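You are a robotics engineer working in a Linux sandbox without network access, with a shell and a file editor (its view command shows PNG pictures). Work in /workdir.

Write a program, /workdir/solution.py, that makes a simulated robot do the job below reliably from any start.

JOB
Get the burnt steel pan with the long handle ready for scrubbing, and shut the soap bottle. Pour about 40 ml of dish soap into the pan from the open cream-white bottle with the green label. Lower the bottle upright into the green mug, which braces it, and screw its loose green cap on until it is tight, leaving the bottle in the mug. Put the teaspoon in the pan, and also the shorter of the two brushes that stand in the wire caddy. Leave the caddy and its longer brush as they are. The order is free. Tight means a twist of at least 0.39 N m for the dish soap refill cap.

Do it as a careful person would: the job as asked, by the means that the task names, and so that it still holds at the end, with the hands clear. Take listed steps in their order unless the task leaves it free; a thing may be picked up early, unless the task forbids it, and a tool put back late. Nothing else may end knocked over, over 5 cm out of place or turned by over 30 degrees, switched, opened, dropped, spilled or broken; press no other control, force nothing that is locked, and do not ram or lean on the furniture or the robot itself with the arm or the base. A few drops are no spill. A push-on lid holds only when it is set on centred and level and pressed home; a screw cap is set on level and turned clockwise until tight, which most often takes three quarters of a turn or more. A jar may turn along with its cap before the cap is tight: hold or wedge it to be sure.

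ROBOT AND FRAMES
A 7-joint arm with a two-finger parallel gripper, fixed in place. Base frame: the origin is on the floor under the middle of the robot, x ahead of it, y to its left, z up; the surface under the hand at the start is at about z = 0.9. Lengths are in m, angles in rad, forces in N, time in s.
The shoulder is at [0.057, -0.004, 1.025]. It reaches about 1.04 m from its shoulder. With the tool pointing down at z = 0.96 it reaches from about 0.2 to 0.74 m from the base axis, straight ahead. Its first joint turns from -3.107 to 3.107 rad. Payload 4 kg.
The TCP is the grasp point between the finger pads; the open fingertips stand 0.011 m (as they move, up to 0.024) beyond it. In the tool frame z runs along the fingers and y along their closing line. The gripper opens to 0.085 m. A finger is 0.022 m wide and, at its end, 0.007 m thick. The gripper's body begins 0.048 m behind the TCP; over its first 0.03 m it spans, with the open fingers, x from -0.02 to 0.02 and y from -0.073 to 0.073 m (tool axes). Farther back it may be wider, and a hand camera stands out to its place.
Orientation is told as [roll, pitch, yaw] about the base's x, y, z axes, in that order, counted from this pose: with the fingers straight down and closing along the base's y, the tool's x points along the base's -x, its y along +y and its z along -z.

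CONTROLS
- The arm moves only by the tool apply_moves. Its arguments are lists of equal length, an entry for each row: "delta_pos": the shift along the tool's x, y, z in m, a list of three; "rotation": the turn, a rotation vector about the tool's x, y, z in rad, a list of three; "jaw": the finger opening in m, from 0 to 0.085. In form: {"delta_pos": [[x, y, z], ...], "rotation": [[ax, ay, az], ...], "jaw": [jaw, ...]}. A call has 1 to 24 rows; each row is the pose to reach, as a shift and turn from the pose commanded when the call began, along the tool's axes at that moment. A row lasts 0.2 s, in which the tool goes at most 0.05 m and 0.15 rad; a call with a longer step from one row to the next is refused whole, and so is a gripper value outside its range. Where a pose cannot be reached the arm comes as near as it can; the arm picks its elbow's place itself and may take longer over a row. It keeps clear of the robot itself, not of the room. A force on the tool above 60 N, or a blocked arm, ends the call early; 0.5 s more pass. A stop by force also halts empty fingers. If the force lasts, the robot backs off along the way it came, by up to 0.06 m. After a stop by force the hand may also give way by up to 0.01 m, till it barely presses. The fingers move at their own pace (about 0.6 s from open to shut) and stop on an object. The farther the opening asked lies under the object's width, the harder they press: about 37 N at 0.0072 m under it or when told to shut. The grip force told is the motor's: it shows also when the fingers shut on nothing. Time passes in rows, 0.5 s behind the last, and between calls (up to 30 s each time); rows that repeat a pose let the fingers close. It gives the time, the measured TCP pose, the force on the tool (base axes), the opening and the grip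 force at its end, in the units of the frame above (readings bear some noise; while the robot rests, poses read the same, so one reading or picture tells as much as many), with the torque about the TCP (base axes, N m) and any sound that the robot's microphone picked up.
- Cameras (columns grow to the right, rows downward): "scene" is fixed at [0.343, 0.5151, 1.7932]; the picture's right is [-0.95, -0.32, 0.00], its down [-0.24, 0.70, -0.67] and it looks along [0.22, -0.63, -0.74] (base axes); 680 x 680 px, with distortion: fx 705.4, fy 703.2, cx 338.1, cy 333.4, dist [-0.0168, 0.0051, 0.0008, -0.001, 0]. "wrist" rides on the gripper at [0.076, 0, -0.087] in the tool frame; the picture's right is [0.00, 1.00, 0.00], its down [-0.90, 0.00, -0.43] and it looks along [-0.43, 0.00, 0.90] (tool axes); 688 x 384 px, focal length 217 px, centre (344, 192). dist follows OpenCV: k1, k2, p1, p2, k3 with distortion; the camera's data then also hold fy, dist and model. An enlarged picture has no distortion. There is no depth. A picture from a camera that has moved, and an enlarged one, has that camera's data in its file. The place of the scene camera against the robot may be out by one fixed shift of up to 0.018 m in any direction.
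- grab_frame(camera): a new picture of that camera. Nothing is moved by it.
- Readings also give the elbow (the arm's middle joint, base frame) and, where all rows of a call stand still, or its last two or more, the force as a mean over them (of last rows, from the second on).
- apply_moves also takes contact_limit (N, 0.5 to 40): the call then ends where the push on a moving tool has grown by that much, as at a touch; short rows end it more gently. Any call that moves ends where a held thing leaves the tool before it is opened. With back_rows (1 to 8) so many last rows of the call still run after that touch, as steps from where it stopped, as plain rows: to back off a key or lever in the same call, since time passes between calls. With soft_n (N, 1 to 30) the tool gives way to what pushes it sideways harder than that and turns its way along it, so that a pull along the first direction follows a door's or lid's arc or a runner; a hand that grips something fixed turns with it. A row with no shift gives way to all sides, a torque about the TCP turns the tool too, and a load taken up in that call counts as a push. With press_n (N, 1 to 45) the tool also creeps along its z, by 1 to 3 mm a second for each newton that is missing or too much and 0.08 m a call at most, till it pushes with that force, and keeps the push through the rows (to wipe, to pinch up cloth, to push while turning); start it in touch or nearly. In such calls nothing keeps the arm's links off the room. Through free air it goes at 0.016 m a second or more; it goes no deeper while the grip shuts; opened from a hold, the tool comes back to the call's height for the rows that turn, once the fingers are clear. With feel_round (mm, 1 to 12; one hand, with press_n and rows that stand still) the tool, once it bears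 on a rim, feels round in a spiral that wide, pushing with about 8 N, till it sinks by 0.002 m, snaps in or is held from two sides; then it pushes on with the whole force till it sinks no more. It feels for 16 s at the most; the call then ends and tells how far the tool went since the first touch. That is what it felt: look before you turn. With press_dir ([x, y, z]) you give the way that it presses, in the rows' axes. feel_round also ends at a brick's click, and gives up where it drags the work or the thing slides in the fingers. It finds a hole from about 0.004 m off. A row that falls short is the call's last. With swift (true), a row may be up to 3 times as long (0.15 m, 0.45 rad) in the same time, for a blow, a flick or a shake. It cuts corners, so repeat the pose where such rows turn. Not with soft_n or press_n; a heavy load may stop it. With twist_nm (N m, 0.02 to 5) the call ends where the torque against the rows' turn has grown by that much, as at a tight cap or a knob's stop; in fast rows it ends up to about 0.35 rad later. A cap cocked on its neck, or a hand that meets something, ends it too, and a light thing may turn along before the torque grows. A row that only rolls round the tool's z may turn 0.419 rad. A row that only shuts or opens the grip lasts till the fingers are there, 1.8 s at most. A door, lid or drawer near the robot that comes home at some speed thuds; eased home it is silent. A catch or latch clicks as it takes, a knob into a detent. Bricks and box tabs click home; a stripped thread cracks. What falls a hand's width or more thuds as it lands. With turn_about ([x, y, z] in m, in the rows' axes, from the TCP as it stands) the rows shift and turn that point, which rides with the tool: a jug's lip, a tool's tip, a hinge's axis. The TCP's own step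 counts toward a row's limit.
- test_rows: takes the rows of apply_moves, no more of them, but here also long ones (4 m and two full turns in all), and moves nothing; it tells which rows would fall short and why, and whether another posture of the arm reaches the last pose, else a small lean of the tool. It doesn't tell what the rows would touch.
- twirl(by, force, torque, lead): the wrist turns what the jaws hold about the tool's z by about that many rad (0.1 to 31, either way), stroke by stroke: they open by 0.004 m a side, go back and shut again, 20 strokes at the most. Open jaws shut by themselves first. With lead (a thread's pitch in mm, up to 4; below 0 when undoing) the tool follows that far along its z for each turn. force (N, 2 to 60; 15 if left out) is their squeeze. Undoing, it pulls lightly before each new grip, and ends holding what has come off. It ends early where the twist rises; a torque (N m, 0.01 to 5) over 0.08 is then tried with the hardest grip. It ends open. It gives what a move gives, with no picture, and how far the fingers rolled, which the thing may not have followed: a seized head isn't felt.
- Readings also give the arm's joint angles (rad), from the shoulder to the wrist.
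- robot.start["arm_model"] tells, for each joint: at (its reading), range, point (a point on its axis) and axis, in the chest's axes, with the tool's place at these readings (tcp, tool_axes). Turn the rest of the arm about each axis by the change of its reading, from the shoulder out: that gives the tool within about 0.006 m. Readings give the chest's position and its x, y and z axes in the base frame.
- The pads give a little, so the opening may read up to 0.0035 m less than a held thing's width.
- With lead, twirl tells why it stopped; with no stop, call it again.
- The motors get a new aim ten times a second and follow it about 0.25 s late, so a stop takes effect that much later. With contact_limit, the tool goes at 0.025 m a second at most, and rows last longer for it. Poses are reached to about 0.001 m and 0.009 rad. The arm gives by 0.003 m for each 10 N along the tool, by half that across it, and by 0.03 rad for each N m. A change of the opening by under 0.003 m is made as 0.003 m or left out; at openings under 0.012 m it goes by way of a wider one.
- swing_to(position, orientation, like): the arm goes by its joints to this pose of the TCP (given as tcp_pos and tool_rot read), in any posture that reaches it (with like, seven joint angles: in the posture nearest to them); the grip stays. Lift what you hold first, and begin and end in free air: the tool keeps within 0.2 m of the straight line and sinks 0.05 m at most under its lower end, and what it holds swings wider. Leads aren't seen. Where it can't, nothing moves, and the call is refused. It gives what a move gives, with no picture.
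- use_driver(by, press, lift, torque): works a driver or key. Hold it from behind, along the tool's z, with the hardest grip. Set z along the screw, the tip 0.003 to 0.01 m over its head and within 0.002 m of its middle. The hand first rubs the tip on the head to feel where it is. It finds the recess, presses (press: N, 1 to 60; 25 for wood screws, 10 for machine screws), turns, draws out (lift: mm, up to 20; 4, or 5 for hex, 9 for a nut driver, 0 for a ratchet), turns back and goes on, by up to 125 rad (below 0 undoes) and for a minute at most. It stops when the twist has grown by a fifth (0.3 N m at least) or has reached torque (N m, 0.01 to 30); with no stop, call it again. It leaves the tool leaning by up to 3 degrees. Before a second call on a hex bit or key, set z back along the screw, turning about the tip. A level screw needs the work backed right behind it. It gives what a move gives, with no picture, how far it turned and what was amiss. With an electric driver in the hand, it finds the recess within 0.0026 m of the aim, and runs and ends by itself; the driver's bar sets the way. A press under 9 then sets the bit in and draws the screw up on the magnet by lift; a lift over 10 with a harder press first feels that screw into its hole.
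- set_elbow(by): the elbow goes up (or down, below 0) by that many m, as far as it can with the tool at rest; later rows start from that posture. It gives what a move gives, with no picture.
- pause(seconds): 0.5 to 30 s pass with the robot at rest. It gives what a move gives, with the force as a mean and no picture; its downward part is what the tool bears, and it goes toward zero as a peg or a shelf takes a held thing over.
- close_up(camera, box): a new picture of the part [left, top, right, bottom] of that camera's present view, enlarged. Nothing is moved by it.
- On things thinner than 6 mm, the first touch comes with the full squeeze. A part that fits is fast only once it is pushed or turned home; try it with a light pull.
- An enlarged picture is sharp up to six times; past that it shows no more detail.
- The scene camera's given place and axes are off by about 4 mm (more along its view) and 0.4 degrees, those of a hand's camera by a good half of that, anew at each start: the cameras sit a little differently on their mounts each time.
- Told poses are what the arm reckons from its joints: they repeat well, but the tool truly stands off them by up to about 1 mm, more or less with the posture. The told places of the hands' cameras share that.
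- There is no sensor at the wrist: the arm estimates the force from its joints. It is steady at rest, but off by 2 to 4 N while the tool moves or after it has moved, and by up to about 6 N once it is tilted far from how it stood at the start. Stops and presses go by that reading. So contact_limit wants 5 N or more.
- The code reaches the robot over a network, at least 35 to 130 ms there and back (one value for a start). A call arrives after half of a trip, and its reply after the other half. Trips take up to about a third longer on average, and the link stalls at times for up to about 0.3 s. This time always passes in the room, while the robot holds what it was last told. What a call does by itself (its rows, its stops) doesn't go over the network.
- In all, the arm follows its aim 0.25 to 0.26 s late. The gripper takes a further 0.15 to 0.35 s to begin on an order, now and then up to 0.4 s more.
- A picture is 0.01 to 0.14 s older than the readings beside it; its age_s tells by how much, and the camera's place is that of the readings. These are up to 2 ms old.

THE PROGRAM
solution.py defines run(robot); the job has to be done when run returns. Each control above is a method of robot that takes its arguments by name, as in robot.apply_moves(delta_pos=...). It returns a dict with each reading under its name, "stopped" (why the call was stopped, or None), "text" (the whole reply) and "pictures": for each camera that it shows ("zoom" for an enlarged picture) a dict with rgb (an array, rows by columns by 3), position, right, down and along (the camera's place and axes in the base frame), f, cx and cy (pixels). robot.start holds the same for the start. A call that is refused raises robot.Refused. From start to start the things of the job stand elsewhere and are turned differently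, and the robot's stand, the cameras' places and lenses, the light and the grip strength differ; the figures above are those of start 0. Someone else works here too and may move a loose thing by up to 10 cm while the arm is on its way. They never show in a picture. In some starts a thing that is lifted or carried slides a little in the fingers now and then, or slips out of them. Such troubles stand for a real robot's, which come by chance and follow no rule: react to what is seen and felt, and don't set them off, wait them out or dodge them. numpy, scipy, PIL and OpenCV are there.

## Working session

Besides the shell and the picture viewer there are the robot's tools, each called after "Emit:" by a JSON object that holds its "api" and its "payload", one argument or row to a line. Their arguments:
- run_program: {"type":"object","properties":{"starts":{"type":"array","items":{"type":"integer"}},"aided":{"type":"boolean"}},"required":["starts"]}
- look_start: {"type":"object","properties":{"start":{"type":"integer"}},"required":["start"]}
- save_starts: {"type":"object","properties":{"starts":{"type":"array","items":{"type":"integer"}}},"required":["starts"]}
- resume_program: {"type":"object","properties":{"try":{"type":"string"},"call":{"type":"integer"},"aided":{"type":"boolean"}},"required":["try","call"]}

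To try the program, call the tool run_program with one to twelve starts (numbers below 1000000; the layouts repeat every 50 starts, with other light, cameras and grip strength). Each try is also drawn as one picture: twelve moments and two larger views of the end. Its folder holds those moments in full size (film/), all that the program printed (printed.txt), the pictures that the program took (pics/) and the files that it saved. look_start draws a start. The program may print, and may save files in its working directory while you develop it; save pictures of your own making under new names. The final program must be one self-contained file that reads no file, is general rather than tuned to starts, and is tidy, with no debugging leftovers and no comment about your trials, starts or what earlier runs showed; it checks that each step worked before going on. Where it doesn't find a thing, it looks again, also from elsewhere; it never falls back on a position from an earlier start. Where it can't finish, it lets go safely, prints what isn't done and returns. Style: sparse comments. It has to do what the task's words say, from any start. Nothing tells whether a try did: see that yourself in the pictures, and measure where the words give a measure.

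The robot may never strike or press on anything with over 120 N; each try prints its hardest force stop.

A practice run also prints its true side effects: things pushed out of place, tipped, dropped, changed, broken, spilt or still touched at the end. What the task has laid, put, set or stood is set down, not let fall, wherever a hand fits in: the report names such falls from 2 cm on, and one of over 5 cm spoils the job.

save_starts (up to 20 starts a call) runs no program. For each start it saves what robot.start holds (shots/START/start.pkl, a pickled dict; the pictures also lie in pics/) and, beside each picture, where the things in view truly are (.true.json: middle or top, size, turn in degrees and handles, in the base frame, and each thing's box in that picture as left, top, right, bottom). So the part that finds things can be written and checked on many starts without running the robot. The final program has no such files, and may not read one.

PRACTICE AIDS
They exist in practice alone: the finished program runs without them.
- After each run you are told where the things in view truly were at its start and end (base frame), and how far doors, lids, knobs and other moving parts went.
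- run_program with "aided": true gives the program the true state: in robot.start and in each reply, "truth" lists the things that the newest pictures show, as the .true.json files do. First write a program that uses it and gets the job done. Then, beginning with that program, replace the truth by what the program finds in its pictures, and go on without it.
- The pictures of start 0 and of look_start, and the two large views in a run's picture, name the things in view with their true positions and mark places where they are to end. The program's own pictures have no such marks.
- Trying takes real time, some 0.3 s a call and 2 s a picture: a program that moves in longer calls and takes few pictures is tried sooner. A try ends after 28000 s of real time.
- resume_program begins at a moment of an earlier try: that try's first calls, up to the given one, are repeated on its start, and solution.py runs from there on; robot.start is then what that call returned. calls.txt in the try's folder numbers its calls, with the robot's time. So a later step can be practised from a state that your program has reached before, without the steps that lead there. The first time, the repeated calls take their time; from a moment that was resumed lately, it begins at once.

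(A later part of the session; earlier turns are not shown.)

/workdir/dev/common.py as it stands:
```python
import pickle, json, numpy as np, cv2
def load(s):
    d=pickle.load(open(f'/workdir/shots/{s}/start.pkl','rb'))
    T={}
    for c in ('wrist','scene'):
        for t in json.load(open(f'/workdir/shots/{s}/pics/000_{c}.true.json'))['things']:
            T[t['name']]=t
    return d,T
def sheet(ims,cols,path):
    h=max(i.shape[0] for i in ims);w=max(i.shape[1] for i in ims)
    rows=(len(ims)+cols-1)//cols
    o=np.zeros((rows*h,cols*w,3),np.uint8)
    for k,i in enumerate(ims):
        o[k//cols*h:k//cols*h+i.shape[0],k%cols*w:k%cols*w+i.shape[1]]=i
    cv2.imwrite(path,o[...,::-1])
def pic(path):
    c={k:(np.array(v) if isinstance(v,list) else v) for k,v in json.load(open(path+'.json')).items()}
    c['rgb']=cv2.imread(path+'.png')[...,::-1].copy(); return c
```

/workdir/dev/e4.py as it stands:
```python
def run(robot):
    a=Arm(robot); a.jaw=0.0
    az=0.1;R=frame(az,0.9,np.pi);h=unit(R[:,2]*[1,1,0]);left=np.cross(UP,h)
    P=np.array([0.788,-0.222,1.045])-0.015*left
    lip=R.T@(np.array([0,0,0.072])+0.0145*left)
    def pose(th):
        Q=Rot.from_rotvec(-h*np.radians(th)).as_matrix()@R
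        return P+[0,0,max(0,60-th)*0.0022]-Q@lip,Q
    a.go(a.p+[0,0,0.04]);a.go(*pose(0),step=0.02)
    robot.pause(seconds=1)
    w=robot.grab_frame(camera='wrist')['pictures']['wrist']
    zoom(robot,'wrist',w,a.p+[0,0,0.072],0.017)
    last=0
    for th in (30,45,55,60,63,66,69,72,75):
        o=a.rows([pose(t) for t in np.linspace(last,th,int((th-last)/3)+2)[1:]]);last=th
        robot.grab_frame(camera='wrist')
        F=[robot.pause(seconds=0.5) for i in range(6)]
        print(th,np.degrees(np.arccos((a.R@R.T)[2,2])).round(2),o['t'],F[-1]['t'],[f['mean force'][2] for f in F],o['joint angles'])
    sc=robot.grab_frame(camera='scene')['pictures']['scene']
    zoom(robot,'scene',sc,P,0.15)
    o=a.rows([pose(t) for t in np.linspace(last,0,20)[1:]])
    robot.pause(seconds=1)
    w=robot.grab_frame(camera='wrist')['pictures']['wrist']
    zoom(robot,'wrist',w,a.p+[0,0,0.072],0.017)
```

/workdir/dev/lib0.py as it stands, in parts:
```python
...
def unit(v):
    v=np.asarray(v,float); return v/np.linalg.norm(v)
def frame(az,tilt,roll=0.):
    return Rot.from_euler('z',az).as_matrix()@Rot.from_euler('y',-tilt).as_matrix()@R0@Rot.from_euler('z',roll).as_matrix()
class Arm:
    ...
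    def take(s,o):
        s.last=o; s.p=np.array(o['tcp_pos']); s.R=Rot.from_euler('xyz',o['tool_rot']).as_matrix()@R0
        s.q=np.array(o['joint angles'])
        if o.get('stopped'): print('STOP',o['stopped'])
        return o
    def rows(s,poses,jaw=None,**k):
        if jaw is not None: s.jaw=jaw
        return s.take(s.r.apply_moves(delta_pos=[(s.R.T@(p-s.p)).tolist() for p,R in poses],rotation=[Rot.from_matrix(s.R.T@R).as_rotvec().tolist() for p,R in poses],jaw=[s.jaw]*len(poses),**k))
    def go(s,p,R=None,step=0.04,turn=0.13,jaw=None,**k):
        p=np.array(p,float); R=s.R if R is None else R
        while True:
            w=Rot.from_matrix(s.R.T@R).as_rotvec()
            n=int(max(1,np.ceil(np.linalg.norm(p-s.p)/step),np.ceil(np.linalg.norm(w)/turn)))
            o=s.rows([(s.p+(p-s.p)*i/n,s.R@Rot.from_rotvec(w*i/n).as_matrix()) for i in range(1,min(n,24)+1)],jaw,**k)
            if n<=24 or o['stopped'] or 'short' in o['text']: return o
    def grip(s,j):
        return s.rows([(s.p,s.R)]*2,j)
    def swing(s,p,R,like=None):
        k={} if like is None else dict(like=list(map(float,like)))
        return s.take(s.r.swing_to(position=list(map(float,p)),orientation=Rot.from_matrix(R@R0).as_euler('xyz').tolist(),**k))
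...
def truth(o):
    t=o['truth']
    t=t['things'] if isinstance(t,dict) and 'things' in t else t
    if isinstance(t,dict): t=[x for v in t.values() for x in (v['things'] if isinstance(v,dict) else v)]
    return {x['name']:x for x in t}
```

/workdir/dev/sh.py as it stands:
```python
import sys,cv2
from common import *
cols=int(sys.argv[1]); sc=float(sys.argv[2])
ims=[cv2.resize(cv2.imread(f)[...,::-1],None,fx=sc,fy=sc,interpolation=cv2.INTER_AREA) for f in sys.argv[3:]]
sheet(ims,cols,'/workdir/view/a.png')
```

View /workdir/view/a.png

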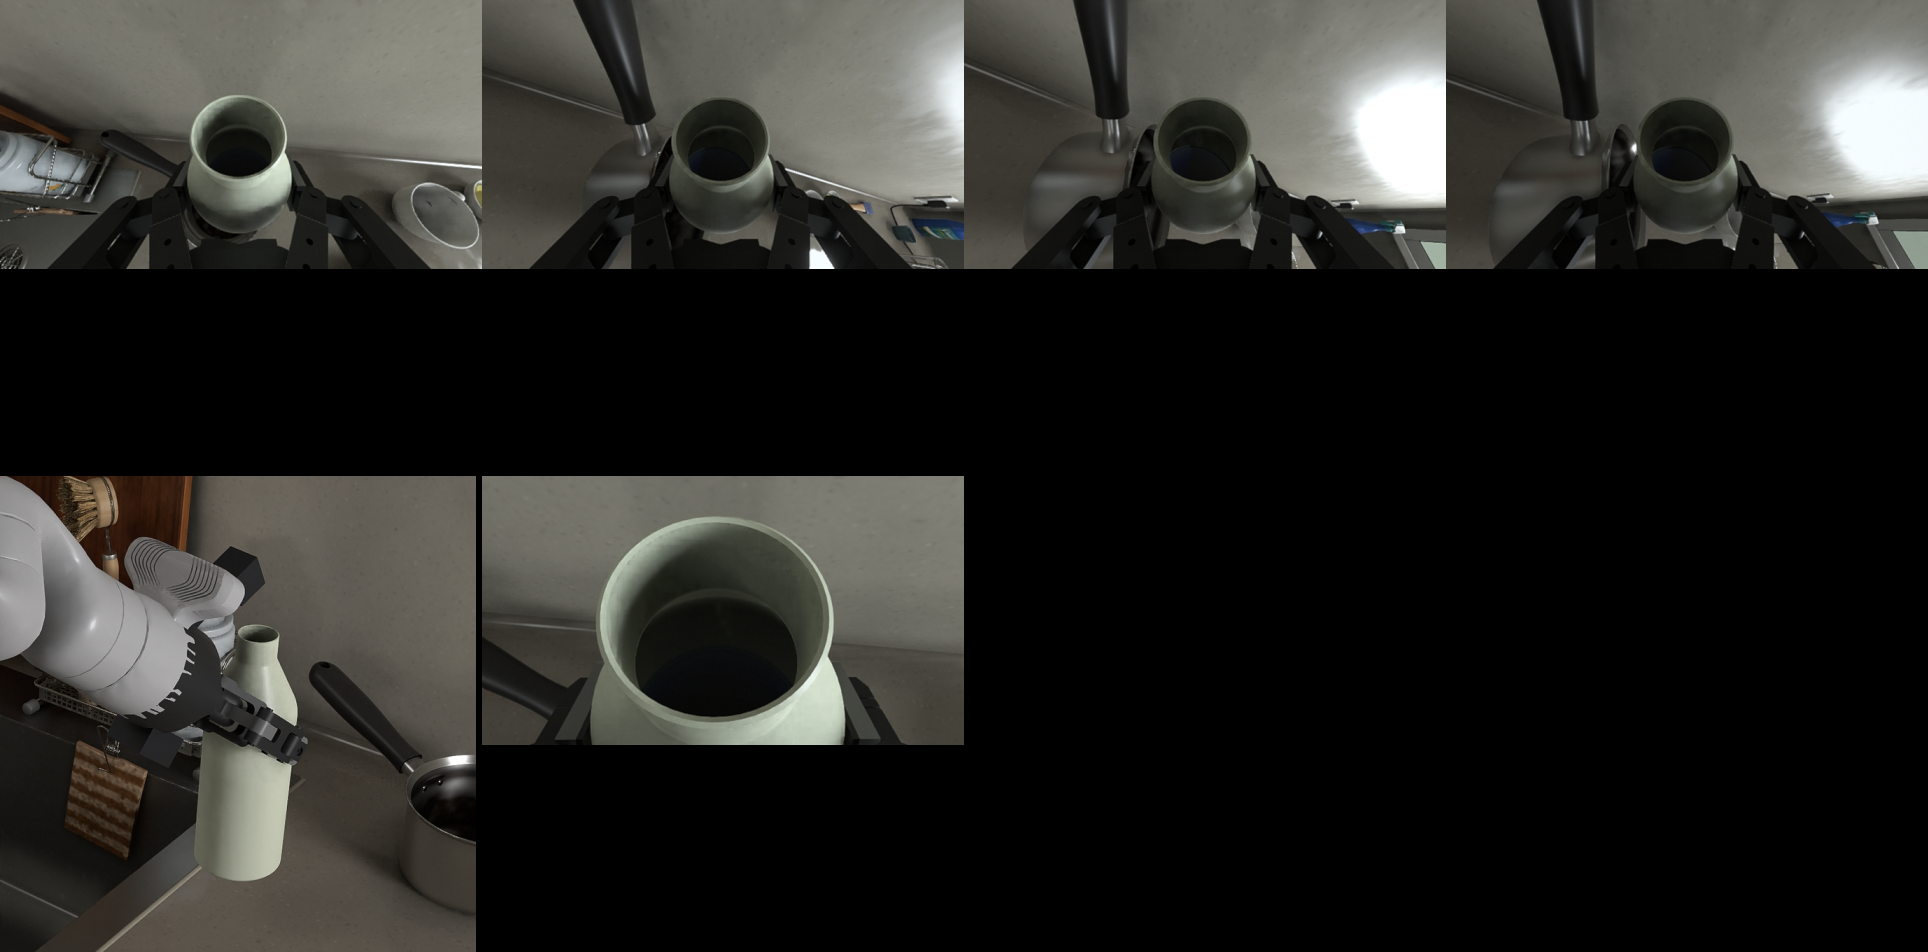

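```bash
cd /workdir; python3 - <<'E'
s=open('dev/e4.py').read()
s=s.replace("return P+[0,0,max(0,60-th)*0.0022]-Q@lip,Q","t=np.radians(th)+1e-6;z=max(1.055,0.985+0.0185*np.sin(t)+min(0.19*np.cos(t),(0.075+0.0185*np.cos(t))/np.tan(t)))\n        return np.array([P[0],P[1],z])-Q@lip,Q")
s=s.replace("(30,45,55,60,63,66,69,72,75)","(55,63,68,72,75,77,79,81,83)").replace("range(6)","range(6 if th>70 else 1)")
open('dev/e4.py','w').write(s)
E
cat dev/lib0.py dev/e4.py > solution.py
```

```text
(no output)
```

Emit:
{"api": "resume_program", "payload": {
  "try": "006_start4",
  "call": 19
}}

```text
start 4: the program ran to its end; ended at 96 s after 68 calls; force stops 0; side effects: refill is still touched; picture: runs/008_start4/film.png
truly, at the start (base frame, m): dish soap refill bottle middle [0.599, -0.099, 0.995], turned 135.0 degrees; burnt milk pan middle [0.813, -0.154, 0.949], turned 70.0 degrees; used mug middle [0.294, -0.175, 0.947], turned 62.0 degrees; used teaspoon middle [0.508, -0.217, 0.907], turned 96.0 degrees; coconut fibre pot brush middle [0.763, 0.185, 1.004], turned 130.0 degrees; tap spout middle [0.673, 0.368, 1.193], turned to 0.0 degrees (shut 0.0, open 55.0); dish soap refill cap middle [0.48, -0.1, 0.909], turned -90.0 degrees; wooden dish brush middle [0.81, 0.19, 1.03], turned 146.0 degrees; soap pump middle [0.791, 0.076, 1.051], slid to -0.0 (shut 0.0, open 0.011); clip jaw middle [0.723, 0.116, 0.924], turned to -0.0 degrees (shut -20.0, open 24.0); tap lever middle [0.782, 0.28, 1.033], turned to 0.0 degrees (shut 0.0, open 18.0); pump collar middle [0.798, 0.076, 0.985], turned -91.0 degrees; wire hanging clip middle [0.747, 0.117, 0.935], turned -90.0 degrees; tap heat hub middle [0.77, 0.305, 0.997], turned to -0.0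 degrees (shut 0.0, open 70.0); soap dispenser middle [0.798, 0.076, 0.98], turned -91.0 degrees
truly, at the end (base frame, m): dish soap refill bottle middle [0.791, -0.251, 1.081], turned 153.0 degrees; burnt milk pan middle [0.813, -0.154, 0.949], turned 70.0 degrees; used mug middle [0.294, -0.175, 0.947], turned 62.0 degrees; used teaspoon middle [0.508, -0.217, 0.907], turned 96.0 degrees; coconut fibre pot brush middle [0.763, 0.185, 1.004], turned 130.0 degrees; soap pump middle [0.791, 0.076, 1.051], slid to -0.0 (shut 0.0, open 0.011); pump collar middle [0.798, 0.076, 0.985], turned -91.0 degrees; soap dispenser middle [0.798, 0.076, 0.98], turned -91.0 degrees; used teacup middle [0.8, -0.565, 0.931], turned -60.0 degrees; greasy dinner plate middle [0.575, -0.47, 0.912], turned -90.0 degrees; dish soap refill cap middle [0.48, -0.1, 0.909], turned -90.0 degrees; wire hanging clip middle [0.747, 0.117, 0.935], turned -90.0 degrees; clip jaw middle [0.723, 0.116, 0.924], turned to -0.0 degrees (shut -20.0, open 24.0); wire sink caddy middle [0.805, 0.133, 0.958], turned -90.0 degrees; wooden dish brush middle [0.81, 0.19, 1.03], turned 146.0 degrees; striped knitted scrubber middle [0.729, 0.12, 0.86], its own corners [[0.726, 0.163, 0.813], [0.727, 0.087, 0.805], [0.735, 0.076, 0.906], [0.728, 0.151, 0.915]], 15% lying open
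truly, parts that move: tap spout turns from 0 (shut) to 55 (open) degrees: 0 at the start, 0 to 0 on the way, 0 at the end; soap pump slides from 0 (shut) to 11 (open) mm: -0 at the start, -0 to -0 on the way, -0 at the end; clip jaw turns from -20 (shut) to 24 (open) degrees: -0 at the start, -0 to -0 on the way, -0 at the end; tap lever turns from 0 (shut) to 18 (open) degrees: 0 at the start, 0 to 0 on the way, 0 at the end; tap heat hub turns from 0 (shut) to 70 (open) degrees: -0 at the start, -0 to -0 on the way, -0 at the end; cutlery unit drawer slides from 0 (shut) to 565 (open) mm: 0 at the start, 0 to 0 on the way, 0 at the end
55 54.61 35.7 37.0 [-4.29] [0.251, 0.942, 1.103, 1.607, -2.409, 0.548, 2.798]
63 63.12 38.9 40.2 [-2.93] [0.339, 1.098, 1.302, 1.648, -2.566, 0.634, 2.845]
68 68.22 41.2 42.4 [-3.78] [0.372, 1.19, 1.412, 1.658, -2.618, 0.674, 2.834]
72 71.97 43.6 50.4 [-3.16, -3.15, -3.13, -3.14, -3.13, -3.14] [0.394, 1.278, 1.508, 1.669, -2.658, 0.709, 2.801]
75 74.96 51.4 58.3 [-3.2, -3.2, -3.21, -3.2, -3.2, -3.19] [0.403, 1.361, 1.592, 1.681, -2.697, 0.742, 2.761]
77 77.15 59.1 65.9 [-3.42, -3.41, -3.41, -3.41, -3.41, -3.4] [0.407, 1.398, 1.628, 1.681, -2.717, 0.744, 2.756]
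79 78.82 66.7 73.6 [-3.85, -3.84, -3.83, -3.83, -3.83, -3.81] [0.407, 1.445, 1.672, 1.686, -2.733, 0.757, 2.731]
81 81.21 74.4 81.3 [-5.54, -5.54, -5.52, -5.51, -5.52, -5.5] [0.41, 1.489, 1.716, 1.691, -2.758, 0.761, 2.723]
83 82.98 82.1 89.0 [-4.98, -4.94, -4.92, -4.89, -4.85, -4.84] [0.405, 1.534, 1.758, 1.689, -2.773, 0.768, 2.698]
```

```bash
cd /workdir; cd $(ls -d runs/*|tail -1)/pics; python3 /workdir/dev/sh.py 4 0.7 $(ls *wrist.png | tail -10) $(ls *zoom.png | tail -3 | head -1)  $(ls *zoom.png | tail -1)
```

```text
(no output)
```

View /workdir/view/a.png

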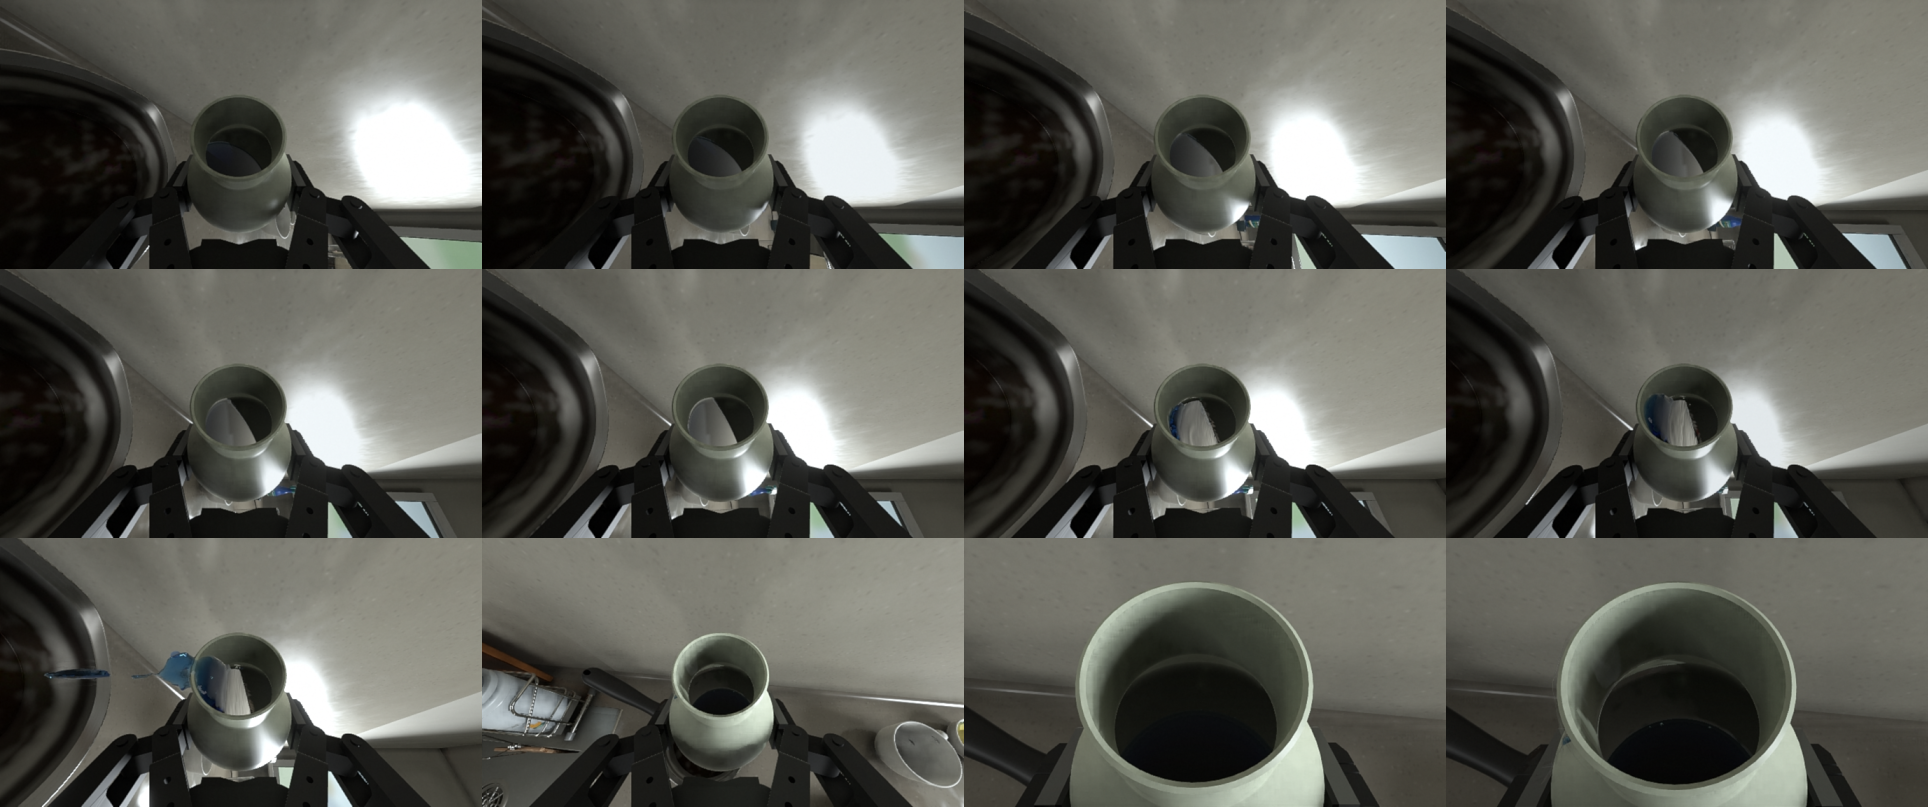

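```bash
cd /workdir/dev; cat > kin0.py <<'E'
def rotvec(w):
    return cv2.Rodrigues(np.asarray(w,float))[0]
def logrot(R):
    return Rot.from_matrix(R).as_rotvec()
class Kin:
    def __init__(s,start):
        m=start['arm_model'];c=np.array(start['chest position']);A=np.array(start['chest axes']).T
        s.at=np.array(m['at']);s.lo,s.hi=np.array(m['range']).T
        s.pt=np.array(m['point'])@A.T+c;s.ax=np.array(m['axis'])@A.T;s.ax/=np.linalg.norm(s.ax,axis=1)[:,None]
        s.tcp=A@m['tcp']+c;s.Rt=Rot.from_matrix(A@np.array(m['tool_axes']).T).as_matrix()
    def fk(s,q):
        R=np.eye(3);t=np.zeros(3);P=np.empty((7,3));W=np.empty((7,3))
        for i in range(7):
            P[i]=R@s.pt[i]+t;W[i]=R@s.ax[i]
            R=R@rotvec(s.ax[i]*(q[i]-s.at[i]));t=P[i]-R@s.pt[i]
        return R@s.tcp+t,R@s.Rt,P,W
    def ik(s,p,R,q,n=40):
        q=np.array(q,float)
        for k in range(n):
            x,Q,P,W=s.fk(q);e=np.r_[p-x,0.3*logrot(R@Q.T)]
            J=np.vstack([np.cross(W,x-P).T,0.3*W.T]);Ji=J.T@np.linalg.inv(J@J.T+1e-4*np.eye(6))
            g=np.clip(s.lo+0.5-q,0,None)-np.clip(q-s.hi+0.5,0,None)
            d=Ji@e+(np.eye(7)-Ji@J)@g*(0.5 if k<n-4 else 0)
            q=np.clip(q+d*min(1,0.4/(np.abs(d).max()+1e-9)),s.lo,s.hi)
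        return q,np.linalg.norm(e)
E
cat > t4.py <<'E'
from common import *
from lib0 import *
exec(open('kin0.py').read())
d,T=load(4);K=Kin(d)
print(K.fk([-0.583, 0.25, -0.492, 2.154, -0.817, -0.208, 0.841])[0])
for M in ([0.285,-0.192],[0.207,-0.186],[0.244,-0.128],[0.26,-0.097],[0.295,-0.044],[0.22,-0.43],[0.41,-0.35]):
    out=[]
    for da in np.arange(-3.0,3.1,0.5):
        a0=np.arctan2(M[1],M[0]-0.06)
        q=np.array([a0,0.2,0,1.4,0,0.7,0]);m=9
        for f in np.linspace(0,1,12):
            p=np.array([0.06+0.6*np.cos(a0),0.6*np.sin(a0),1.2])*(1-f)+f*np.array([*M,1.15])
            q,e=K.ik(p,frame(a0+da*f,0.9,np.pi),q,12)
        q,e=K.ik([*M,1.025],frame(a0+da,0.9,np.pi),q)
        out.append('%5.2f'%min((q-K.lo).min(),(K.hi-q).min()) if e<1e-3 else '  -  ')
    print(M,' '.join(out))
E
python3 t4.py
```

```text
[ 0.59926473 -0.09997451  1.01722412]
[0.285, -0.192]  0.03  0.21  0.45  0.53  0.28  0.01   -     -    0.25  0.54  0.46  0.21  0.03
[0.207, -0.186]  0.13  0.29  0.44  0.44  0.20   -     -     -    0.16  0.44  0.45  0.29  0.13
[0.244, -0.128]  0.15  0.31  0.44  0.42  0.19   -     -     -    0.15  0.41  0.44  0.31  0.15
[0.26, -0.097]  0.15  0.31  0.43  0.41  0.19   -     -     -    0.14  0.41  0.44  0.31  0.15
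[0.295, -0.044]  0.13  0.29  0.44  0.44  0.20   -     -     -    0.16  0.44  0.45  0.29  0.13
[0.22, -0.43]   -     -    0.29  0.61  0.61  0.29  0.15  0.29  0.62  0.61  0.29   -     -  
[0.41, -0.35]   -     -    0.20  0.60  0.71  0.38  0.24  0.38  0.72  0.60  0.20   -     -  
```

```bash
cd /workdir; cat > dev/e5.py <<'E'
def run(robot):
    a=Arm(robot); a.jaw=0.0
    def rep(tag,o=None):
        o=o or a.last
        print(tag,o['tcp_pos'],o['tool_rot'],o['force'],o['torque'],o['gripper_width'],o['joint angles'])
    def tr():
        T=truth(robot.grab_frame(camera='scene'))
        for n in ('dish soap refill bottle','used mug','dish soap refill cap'):
            if n in T: print('   ',n,T[n]['centre'],T[n]['yaw'],T[n]['tilt'],T[n]['foot_top_z'])
        return T
    M=np.array([0.2851,-0.1918,0]);R=frame(0.8,0.9,np.pi)
    a.go([0.6,-0.2,1.17],frame(0.3,0.9,np.pi),step=0.03);rep('a')
    a.go(M+[0,0,1.16],R,step=0.03);a.go(M+[0,0,1.125],R);a.go(M+[0,0,1.122],R);rep('over')
    robot.grab_frame(camera='wrist')
    o=a.go(M+[0,0,1.015],R,step=0.01,contact_limit=8);rep('in');tr()
    a.grip(0.085);h=unit(R[:,2]*[1,1,0])
    a.go(a.p-0.05*h+[0,0,0.03],R,step=0.015);a.go(a.p+[0,0,0.12],R);T=tr()
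    C=np.array([0.48,-0.1,0]);R=frame(-0.2,0,np.pi)
    a.swing(C+[0,0,1.2],R,[-0.2,0.2,0,1.2,0,1.7,0]);rep('sw')
    a.go(C+[0,0,0.97],R,jaw=0.055);robot.grab_frame(camera='wrist')
    a.go(C+[0,0,0.94],R,jaw=0.045)
    a.go(C+[0,0,0.905],R,step=0.003,contact_limit=6);rep('touch')
    a.go(a.p+[0,0,0.006],R);a.grip(0.02);rep('cap')
    a.go(C+[0,0,1.16],R);robot.grab_frame(camera='wrist');T=tr()
    B=np.array(T['dish soap refill bottle']['centre'])
    a.go(B+[0,0,0.14],R);a.go(B+[0,0,0.13],R);rep('above');tr();robot.grab_frame(camera='wrist')
    a.go(B+[0,0,0.09],R,step=0.002,contact_limit=6);rep('on');tr()
E
cat dev/lib0.py dev/e5.py > solution.py
```

```text
(no output)
```

Emit:
{"api": "resume_program", "payload": {
  "try": "008_start4",
  "call": 87,
  "aided": true
}}

```text
start 4: the program ran to its end; ended at 138 s after 27 calls; force stops 0; side effects: refill/cap is still touched; picture: runs/009_start4/film.png
truly, at the start (base frame, m): dish soap refill bottle middle [0.599, -0.099, 0.995], turned 135.0 degrees; burnt milk pan middle [0.813, -0.154, 0.949], turned 70.0 degrees; used mug middle [0.294, -0.175, 0.947], turned 62.0 degrees; used teaspoon middle [0.508, -0.217, 0.907], turned 96.0 degrees; coconut fibre pot brush middle [0.763, 0.185, 1.004], turned 130.0 degrees; tap spout middle [0.673, 0.368, 1.193], turned to 0.0 degrees (shut 0.0, open 55.0); dish soap refill cap middle [0.48, -0.1, 0.909], turned -90.0 degrees; wooden dish brush middle [0.81, 0.19, 1.03], turned 146.0 degrees; soap pump middle [0.791, 0.076, 1.051], slid to -0.0 (shut 0.0, open 0.011); clip jaw middle [0.723, 0.116, 0.924], turned to -0.0 degrees (shut -20.0, open 24.0); tap lever middle [0.782, 0.28, 1.033], turned to 0.0 degrees (shut 0.0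, open 18.0); pump collar middle [0.798, 0.076, 0.985], turned -91.0 degrees; wire hanging clip middle [0.747, 0.117, 0.935], turned -90.0 degrees; tap heat hub middle [0.77, 0.305, 0.997], turned to -0.0 degrees (shut 0.0, open 70.0); soap dispenser middle [0.798, 0.076, 0.98], turned -91.0 degrees
truly, at the end (base frame, m): dish soap refill bottle middle [0.285, -0.191, 1.002], turned -167.0 degrees; burnt milk pan middle [0.813, -0.154, 0.949], turned 70.0 degrees; used mug middle [0.294, -0.175, 0.947], turned 62.0 degrees; used teaspoon middle [0.508, -0.217, 0.907], turned 96.0 degrees; dish soap refill cap middle [0.285, -0.191, 1.096], turned -89.0 degrees; cutlery unit drawer middle [0.448, -0.38, 0.777], slid to 0.0 (shut 0.0, open 0.565)
truly, parts that move: tap spout turns from 0 (shut) to 55 (open) degrees: 0 at the start, 0 to 0 on the way, 0 at the end; soap pump slides from 0 (shut) to 11 (open) mm: -0 at the start, -0 to -0 on the way, -0 at the end; clip jaw turns from -20 (shut) to 24 (open) degrees: -0 at the start, -0 to -0 on the way, -0 at the end; tap lever turns from 0 (shut) to 18 (open) degrees: 0 at the start, 0 to 0 on the way, 0 at the end; tap heat hub turns from 0 (shut) to 70 (open) degrees: -0 at the start, -0 to -0 on the way, -0 at the end; cutlery unit drawer slides from 0 (shut) to 565 (open) mm: 0 at the start, 0 to 0 on the way, 0 at the end
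.285, -0.1914, 1.1224] [-0.007, 0.897, -2.344] [-1.9, -2.7, -2.1] [0.19, -0.17, -0.01] 0.0653 [-0.646, 0.26, 0.974, 1.801, -0.757, 1.936, 2.491]
STOP stopped in row 11: the force on the tool changed by as much as was asked; the commanded pose now lies on the row's line, as far along as the tool got
in [0.2854, -0.1916, 1.024] [-0.002, 0.899, -2.347] [-0.6, -2.5, -0.8] [0.12, -0.15, -0.07] 0.0653 [-0.798, 0.394, 0.829, 1.991, -0.777, 1.723, 2.726]
    dish soap refill bottle [0.286, -0.191, 1.002] -167.0 0 [0.907, 1.097]
    used mug [0.294, -0.175, 0.947] 62.0 0 [0.9, 0.995]
    dish soap refill cap [0.48, -0.1, 0.909] -90.0 0 [0.9, 0.917]
    dish soap refill bottle [0.285, -0.191, 1.002] -167.0 0 [0.907, 1.097]
    used mug [0.294, -0.175, 0.947] 62.0 0 [0.9, 0.995]
    dish soap refill cap [0.48, -0.1, 0.909] -90.0 0 [0.9, 0.917]
sw [0.4802, -0.1004, 1.1996] [-0.002, 0.0, 2.943] [-2.1, 1.9, -1.0] [-0.42, -0.35, -0.09] 0.0853 [-0.093, 0.309, 0.237, 0.997, -0.075, 1.843, 0.099]
STOP stopped in row 8: the force on the tool changed by as much as was asked; the commanded pose now lies on the row's line, as far along as the tool got
touch [0.4804, -0.1006, 0.922] [0.004, 0.0, 2.943] [0.7, -0.9, 1.7] [0.17, 0.09, 0.08] 0.0452 [-0.094, 0.422, 0.197, 1.752, -0.094, 0.976, 0.127]
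cap [0.4808, -0.1003, 0.9277] [-0.004, 0.0, 2.934] [0.0, -0.6, -0.3] [0.12, -0.12, -0.19] 0.0359 [-0.098, 0.414, 0.197, 1.744, -0.099, 0.993, 0.127]
    dish soap refill bottle [0.285, -0.191, 1.002] -167.0 0 [0.907, 1.097]
    used mug [0.294, -0.175, 0.947] 62.0 0 [0.9, 0.995]
    dish soap refill cap [0.479, -0.099, 1.141] -89.0 0 [1.132, 1.15]
above [0.2845, -0.1901, 1.1316] [0.002, 0.003, 2.945] [-1.3, 0.3, -1.5] [-0.13, -0.34, 0.1] 0.0359 [-0.319, -0.065, 0.36, 1.642, 0.023, 1.555, 0.48]
    dish soap refill bottle [0.285, -0.191, 1.002] -167.0 0 [0.907, 1.097]
    used mug [0.294, -0.175, 0.947] 62.0 0 [0.9, 0.995]
    dish soap refill cap [0.284, -0.19, 1.113] -89.0 0 [1.104, 1.122]
STOP stopped in row 11: the force on the tool changed by as much as was asked; the commanded pose now lies on the row's line, as far along as the tool got
on [0.2854, -0.1915, 1.1152] [-0.003, 0.0, 2.942] [-0.3, -0.9, -0.7] [0.01, -0.11, -0.07] 0.0359 [-0.323, -0.056, 0.365, 1.688, 0.017, 1.506, 0.489]
    dish soap refill bottle [0.285, -0.191, 1.002] -167.0 0 [0.907, 1.097]
    used mug [0.294, -0.175, 0.947] 62.0 0 [0.9, 0.995]
    dish soap refill cap [0.285, -0.191, 1.096] -89.0 0 [1.087, 1.105]
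```

```bash
cd /workdir; cd $(ls -d runs/*|tail -1)/pics; tail -1 ../calls.txt; python3 /workdir/dev/sh.py 2 0.8 $(ls *wrist.png | tail -4)
```

```text
114 137.6 s grab_frame
```

View /workdir/view/a.png

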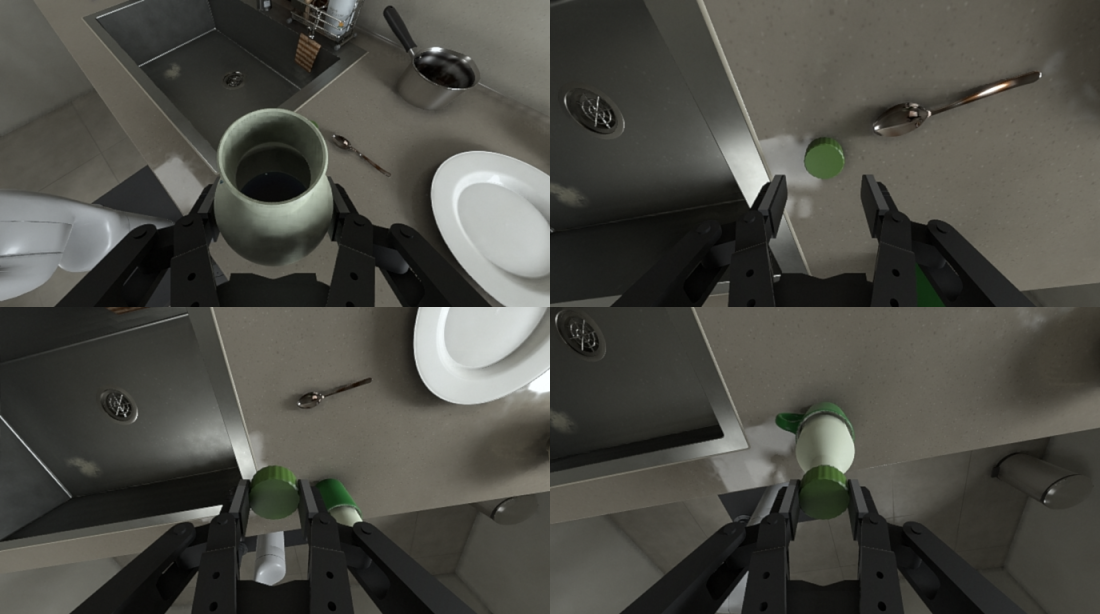

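```bash
cd /workdir; cat > dev/e6.py <<'E'
def run(robot):
    a=Arm(robot); a.jaw=0.0
    def tr():
        T=truth(a.last)
        print('   ',[(n[-6:],T[n]['centre'],T[n]['yaw'],T[n]['tilt'],T[n]['foot_top_z']) for n in ('dish soap refill bottle','used mug','dish soap refill cap') if n in T])
    robot.grab_frame(camera='scene')
    for i in range(5):
        o=a.take(robot.twirl(by=2.0,force=20,torque=0.5,lead=3))
        print([l for l in o['text'].split('\n') if not l.startswith(('chest','elbow','joint'))]);tr()
E
cat dev/lib0.py dev/e6.py > solution.py
```

```text
(no output)
```

Emit:
{"api": "resume_program", "payload": {
  "try": "009_start4",
  "call": 114,
  "aided": true
}}

```text
start 4: the program ran to its end; ended at 227 s after 6 calls; force stops 0; side effects: none; picture: runs/010_start4/film.png
truly, at the start (base frame, m): dish soap refill bottle middle [0.599, -0.099, 0.995], turned 135.0 degrees; burnt milk pan middle [0.813, -0.154, 0.949], turned 70.0 degrees; used mug middle [0.294, -0.175, 0.947], turned 62.0 degrees; used teaspoon middle [0.508, -0.217, 0.907], turned 96.0 degrees; coconut fibre pot brush middle [0.763, 0.185, 1.004], turned 130.0 degrees; tap spout middle [0.673, 0.368, 1.193], turned to 0.0 degrees (shut 0.0, open 55.0); dish soap refill cap middle [0.48, -0.1, 0.909], turned -90.0 degrees; wooden dish brush middle [0.81, 0.19, 1.03], turned 146.0 degrees; soap pump middle [0.791, 0.076, 1.051], slid to -0.0 (shut 0.0, open 0.011); clip jaw middle [0.723, 0.116, 0.924], turned to -0.0 degrees (shut -20.0, open 24.0); tap lever middle [0.782, 0.28, 1.033], turned to 0.0 degrees (shut 0.0, open 18.0); pump collar middle [0.798, 0.076, 0.985], turned -91.0 degrees; wire hanging clip middle [0.747, 0.117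, 0.935], turned -90.0 degrees; tap heat hub middle [0.77, 0.305, 0.997], turned to -0.0 degrees (shut 0.0, open 70.0); soap dispenser middle [0.798, 0.076, 0.98], turned -91.0 degrees
truly, at the end (base frame, m): dish soap refill bottle middle [0.286, -0.192, 1.002], turned -44.0 degrees; burnt milk pan middle [0.813, -0.154, 0.949], turned 70.0 degrees; used mug middle [0.295, -0.176, 0.947], turned 59.0 degrees; used teaspoon middle [0.508, -0.217, 0.907], turned 96.0 degrees; dish soap refill cap middle [0.286, -0.192, 1.092], turned 60.0 degrees; cutlery unit drawer middle [0.448, -0.38, 0.777], slid to 0.0 (shut 0.0, open 0.565)
truly, parts that move: tap spout turns from 0 (shut) to 55 (open) degrees: 0 at the start, 0 to 0 on the way, 0 at the end; soap pump slides from 0 (shut) to 11 (open) mm: -0 at the start, -0 to -0 on the way, -0 at the end; clip jaw turns from -20 (shut) to 24 (open) degrees: -0 at the start, -0 to -0 on the way, -0 at the end; tap lever turns from 0 (shut) to 18 (open) degrees: 0 at the start, 0 to 0 on the way, 0 at the end; tap heat hub turns from 0 (shut) to 70 (open) degrees: -0 at the start, -0 to -0 on the way, -0 at the end; cutlery unit drawer slides from 0 (shut) to 565 (open) mm: 0 at the start, 0 to 0 on the way, 0 at the end
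['t: 145.5', 'tcp_pos: [0.2849, -0.1914, 1.114]', 'tool_rot: [0.0, -0.007, 0.944]', 'force: [-1.2, 0.3, 0.2]', 'mean force: [-1.09, 0.24, -0.12]', 'torque: [0.0, -0.24, -0.1]', 'gripper_width: 0.0541', 'finger_force: 0.0', 'fingers rolled: 2.007', 'strokes: 2']
    [('bottle', [0.284, -0.191, 1.002], 164.0, 0, [0.907, 1.097]), ('ed mug', [0.294, -0.175, 0.947], 61.0, 0, [0.9, 0.995]), ('ll cap', [0.284, -0.191, 1.095], 157.0, 0, [1.086, 1.104])]
['t: 160.5', 'tcp_pos: [0.2845, -0.1915, 1.1135]', 'tool_rot: [0.002, -0.004, -0.003]', 'force: [0.3, -0.4, -0.3]', 'mean force: [0.36, -0.39, -0.54]', 'torque: [0.01, 0.03, -0.1]', 'gripper_width: 0.0541', 'finger_force: 0.0', 'fingers rolled: 2.007', 'strokes: 2']
    [('bottle', [0.285, -0.191, 1.002], 120.0, 0, [0.907, 1.097]), ('ed mug', [0.294, -0.175, 0.947], 61.0, 0, [0.9, 0.995]), ('ll cap', [0.285, -0.191, 1.094], 42.0, 0, [1.086, 1.103])]
['t: 182.7', 'tcp_pos: [0.2845, -0.1913, 1.1129]', 'tool_rot: [-0.003, -0.009, 0.105]', 'force: [1.6, -0.2, 1.5]', 'mean force: [1.36, -0.49, 0.99]', 'torque: [0.09, 0.19, -0.06]', 'gripper_width: 0.0541', 'finger_force: 0.1', 'fingers rolled: 2.007', 'strokes: 2']
    [('bottle', [0.285, -0.191, 1.002], 81.0, 0, [0.907, 1.097]), ('ed mug', [0.294, -0.175, 0.947], 61.0, 0, [0.9, 0.995]), ('ll cap', [0.285, -0.191, 1.093], -72.0, 0, [1.085, 1.102])]
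['t: 204.6', 'tcp_pos: [0.2844, -0.1923, 1.1128]', 'tool_rot: [-0.012, -0.009, 0.211]', 'force: [0.8, 0.1, 0.6]', 'mean force: [0.7, 0.37, 0.6]', 'torque: [-0.13, -0.06, 0.03]', 'gripper_width: 0.0541', 'finger_force: 0.0', 'fingers rolled: 2.007', 'strokes: 2']
    [('bottle', [0.285, -0.191, 1.002], 26.0, 0, [0.907, 1.097]), ('ed mug', [0.294, -0.175, 0.947], 61.0, 0, [0.9, 0.995]), ('ll cap', [0.285, -0.191, 1.093], 174.0, 0, [1.084, 1.102])]
['t: 227.1', 'tcp_pos: [0.2847, -0.1925, 1.1124]', 'tool_rot: [-0.011, 0.0, 0.312]', 'force: [0.0, -2.2, -0.4]', 'mean force: [-0.09, -2.04, -0.17]', 'torque: [0.19, -0.08, -0.05]', 'gripper_width: 0.0541', 'finger_force: 0.1', 'fingers rolled: 2.007', 'strokes: 2']
    [('bottle', [0.286, -0.192, 1.002], -44.0, 0, [0.907, 1.097]), ('ed mug', [0.295, -0.176, 0.947], 59.0, 0, [0.9, 0.995]), ('ll cap', [0.286, -0.192, 1.092], 60.0, 0, [1.084, 1.101])]
```

```bash
cd /workdir; cat > dev/e6.py <<'E'
def run(robot):
    a=Arm(robot); a.jaw=0.0
    def tr():
        T=truth(a.last)
        print('   ',[(n[-3:],T[n]['centre'],T[n]['yaw'],T[n]['tilt']) for n in ('dish soap refill bottle','used mug','dish soap refill cap') if n in T])
    def rep():
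        print(' '.join(l.split(': ',1)[-1] for l in a.last['text'].split('\n') if not l.startswith(('chest','elbow','joint'))),a.q[6]);tr()
    robot.grab_frame(camera='scene')
    a.rows([(a.p,a.R@Rot.from_rotvec([0,0,-0.25*k]).as_matrix()) for k in range(1,10)]);rep()
    a.rows([(a.p,a.R)]*8,press_n=30);rep()
    for i in range(11):
        if a.q[6]<-1.9:
            a.go(a.p+[0,0,0.0],jaw=0.055);rep()
            for _ in range(2):a.rows([(a.p,a.R@Rot.from_rotvec([0,0,-0.25*k]).as_matrix()) for k in range(1,10)])
            a.go([0.2854, -0.1915, 1.112]);a.grip(0);rep()
            a.rows([(a.p,a.R)]*8,press_n=30);rep()
        o=a.rows([(a.p,a.R@Rot.from_rotvec([0,0,0.1*k]).as_matrix()) for k in range(1,11)],press_n=30,twist_nm=0.5);rep()
        if o['stopped']: break
    a.take(robot.pause(seconds=1));rep()
E
cat dev/lib0.py dev/e6.py > solution.py
```

```text
(no output)
```

Emit:
{"api": "resume_program", "payload": {
  "try": "009_start4",
  "call": 114,
  "aided": true
}}

```text
start 4: the program ran to its end; ended at 199 s after 27 calls; force stops 0; side effects: mug was pushed out of place; refill/cap is still touched; picture: runs/011_start4/film.png
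truly, at the start (base frame, m): dish soap refill bottle middle [0.599, -0.099, 0.995], turned 135.0 degrees; burnt milk pan middle [0.813, -0.154, 0.949], turned 70.0 degrees; used mug middle [0.294, -0.175, 0.947], turned 62.0 degrees; used teaspoon middle [0.508, -0.217, 0.907], turned 96.0 degrees; coconut fibre pot brush middle [0.763, 0.185, 1.004], turned 130.0 degrees; tap spout middle [0.673, 0.368, 1.193], turned to 0.0 degrees (shut 0.0, open 55.0); dish soap refill cap middle [0.48, -0.1, 0.909], turned -90.0 degrees; wooden dish brush middle [0.81, 0.19, 1.03], turned 146.0 degrees; soap pump middle [0.791, 0.076, 1.051], slid to -0.0 (shut 0.0, open 0.011); clip jaw middle [0.723, 0.116, 0.924], turned to -0.0 degrees (shut -20.0, open 24.0); tap lever middle [0.782, 0.28, 1.033], turned to 0.0 degrees (shut 0.0, open 18.0); pump collar middle [0.798, 0.076, 0.985], turned -91.0 degrees; wire hanging clip middle [0.747, 0.117, 0.935], turned -90.0 degrees; tap heat hub middle [0.77, 0.305, 0.997], turned to -0.0 degrees (shut 0.0, open 70.0); soap dispenser middle [0.798, 0.076, 0.98], turned -91.0 degrees
truly, at the end (base frame, m): dish soap refill bottle middle [0.287, -0.189, 1.002], turned 47.0 degrees; burnt milk pan middle [0.813, -0.154, 0.949], turned 70.0 degrees; used mug middle [0.302, -0.181, 0.947], turned 27.0 degrees; used teaspoon middle [0.508, -0.217, 0.907], turned 96.0 degrees; dish soap refill cap middle [0.287, -0.189, 1.092], turned 140.0 degrees; cutlery unit drawer middle [0.448, -0.38, 0.777], slid to 0.0 (shut 0.0, open 0.565)
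truly, parts that move: tap spout turns from 0 (shut) to 55 (open) degrees: 0 at the start, 0 to 0 on the way, 0 at the end; soap pump slides from 0 (shut) to 11 (open) mm: -0 at the start, -0 to -0 on the way, -0 at the end; clip jaw turns from -20 (shut) to 24 (open) degrees: -0 at the start, -0 to -0 on the way, -0 at the end; tap lever turns from 0 (shut) to 18 (open) degrees: 0 at the start, 0 to 0 on the way, 0 at the end; tap heat hub turns from 0 (shut) to 70 (open) degrees: -0 at the start, -0 to -0 on the way, -0 at the end; cutlery unit drawer slides from 0 (shut) to 565 (open) mm: 0 at the start, 0 to 0 on the way, 0 at the end
1.1114] [0.002, 0.007, -2.586] [-3.5, -0.4, 29.3] [-0.35, -0.17, 0.17] 0.0369 31.4 0.34
    [('tle', [0.286, -0.191, 1.002], -42.0, 0), ('mug', [0.295, -0.175, 0.947], 62.0, 0), ('cap', [0.287, -0.19, 1.092], 58.0, 0)]
173.0 [0.288, -0.1902, 1.1105] [-0.003, 0.004, 2.705] [-3.2, 1.8, 27.8] [-0.09, -0.33, 0.33] 0.0369 30.7 -0.288
    [('tle', [0.288, -0.19, 1.002], -91.0, 0), ('mug', [0.297, -0.175, 0.947], 56.0, 0), ('cap', [0.288, -0.19, 1.092], 3.0, 0)]
175.7 [0.2891, -0.1918, 1.1092] [-0.011, 0.001, 1.703] [2.7, 1.1, 24.6] [-0.29, -0.11, 0.23] 0.0369 30.8 -0.963
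    [('tle', [0.289, -0.192, 1.002], -145.0, 0), ('mug', [0.301, -0.178, 0.947], 49.0, 0), ('cap', [0.289, -0.192, 1.092], -52.0, 0)]
178.3 [0.2888, -0.1924, 1.1084] [-0.009, -0.007, 0.703] [-0.1, -1.3, 27.7] [0.19, -0.42, 0.2] 0.0369 31.4 -1.854
    [('tle', [0.289, -0.193, 1.002], 160.0, 0), ('mug', [0.302, -0.18, 0.947], 46.0, 0), ('cap', [0.289, -0.192, 1.092], -107.0, 0)]
180.9 [0.2884, -0.193, 1.1076] [0.003, -0.018, -0.3] [0.8, -1.8, 30.9] [0.12, -0.13, 0.26] 0.0369 31.2 -2.817
    [('tle', [0.289, -0.193, 1.002], 104.0, 0), ('mug', [0.302, -0.18, 0.947], 45.0, 0), ('cap', [0.289, -0.193, 1.092], -163.0, 0)]
182.7 [0.2886, -0.1932, 1.1077] [0.002, -0.016, -0.302] [0.6, -0.2, 0.5] [0.71, -0.26, 0.76] [0.03, 0.08, -0.06] 0.0556 0.0 -2.82
    [('tle', [0.289, -0.193, 1.002], 104.0, 0), ('mug', [0.302, -0.18, 0.947], 45.0, 0), ('cap', [0.289, -0.193, 1.092], -162.0, 0)]
190.8 [0.2859, -0.1911, 1.1123] [0.002, 0.005, -2.093] [-1.9, -2.6, 0.3] [-1.99, -2.35, 0.13] [0.32, -0.38, -0.3] 0.0359 30.7 0.497
    [('tle', [0.287, -0.192, 1.002], 104.0, 1), ('mug', [0.302, -0.18, 0.947], 45.0, 0), ('cap', [0.286, -0.191, 1.093], -163.0, 1)]
193.0 [0.2869, -0.1907, 1.1121] [0.009, 0.005, -2.091] [0.6, -4.0, 30.3] [-0.14, -3.98, 26.18] [0.21, -0.19, -0.16] 0.0356 30.4 0.501
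    [('tle', [0.288, -0.192, 1.002], 104.0, 1), ('mug', [0.302, -0.18, 0.948], 45.0, 0), ('cap', [0.287, -0.191, 1.092], -163.0, 1)]
197.2 [0.2874, -0.189, 1.1115] [-0.002, 0.009, -3.081] [-1.3, 1.0, 27.9] [0.11, -0.23, 0.27] 0.0359 30.8 -0.152
    [('tle', [0.287, -0.189, 1.002], 48.0, 0), ('mug', [0.302, -0.181, 0.947], 27.0, 0), ('cap', [0.287, -0.189, 1.092], 141.0, 0)]
198.8 [0.2874, -0.1892, 1.1115] [0.004, 0.009, -3.086] [-1.5, 1.0, 27.9] [-1.42, 1.03, 27.91] [-0.06, -0.27, 0.13] 0.0356 31.3 -0.157
    [('tle', [0.287, -0.189, 1.002], 47.0, 0), ('mug', [0.302, -0.181, 0.947], 27.0, 0), ('cap', [0.287, -0.189, 1.092], 140.0, 0)]
```

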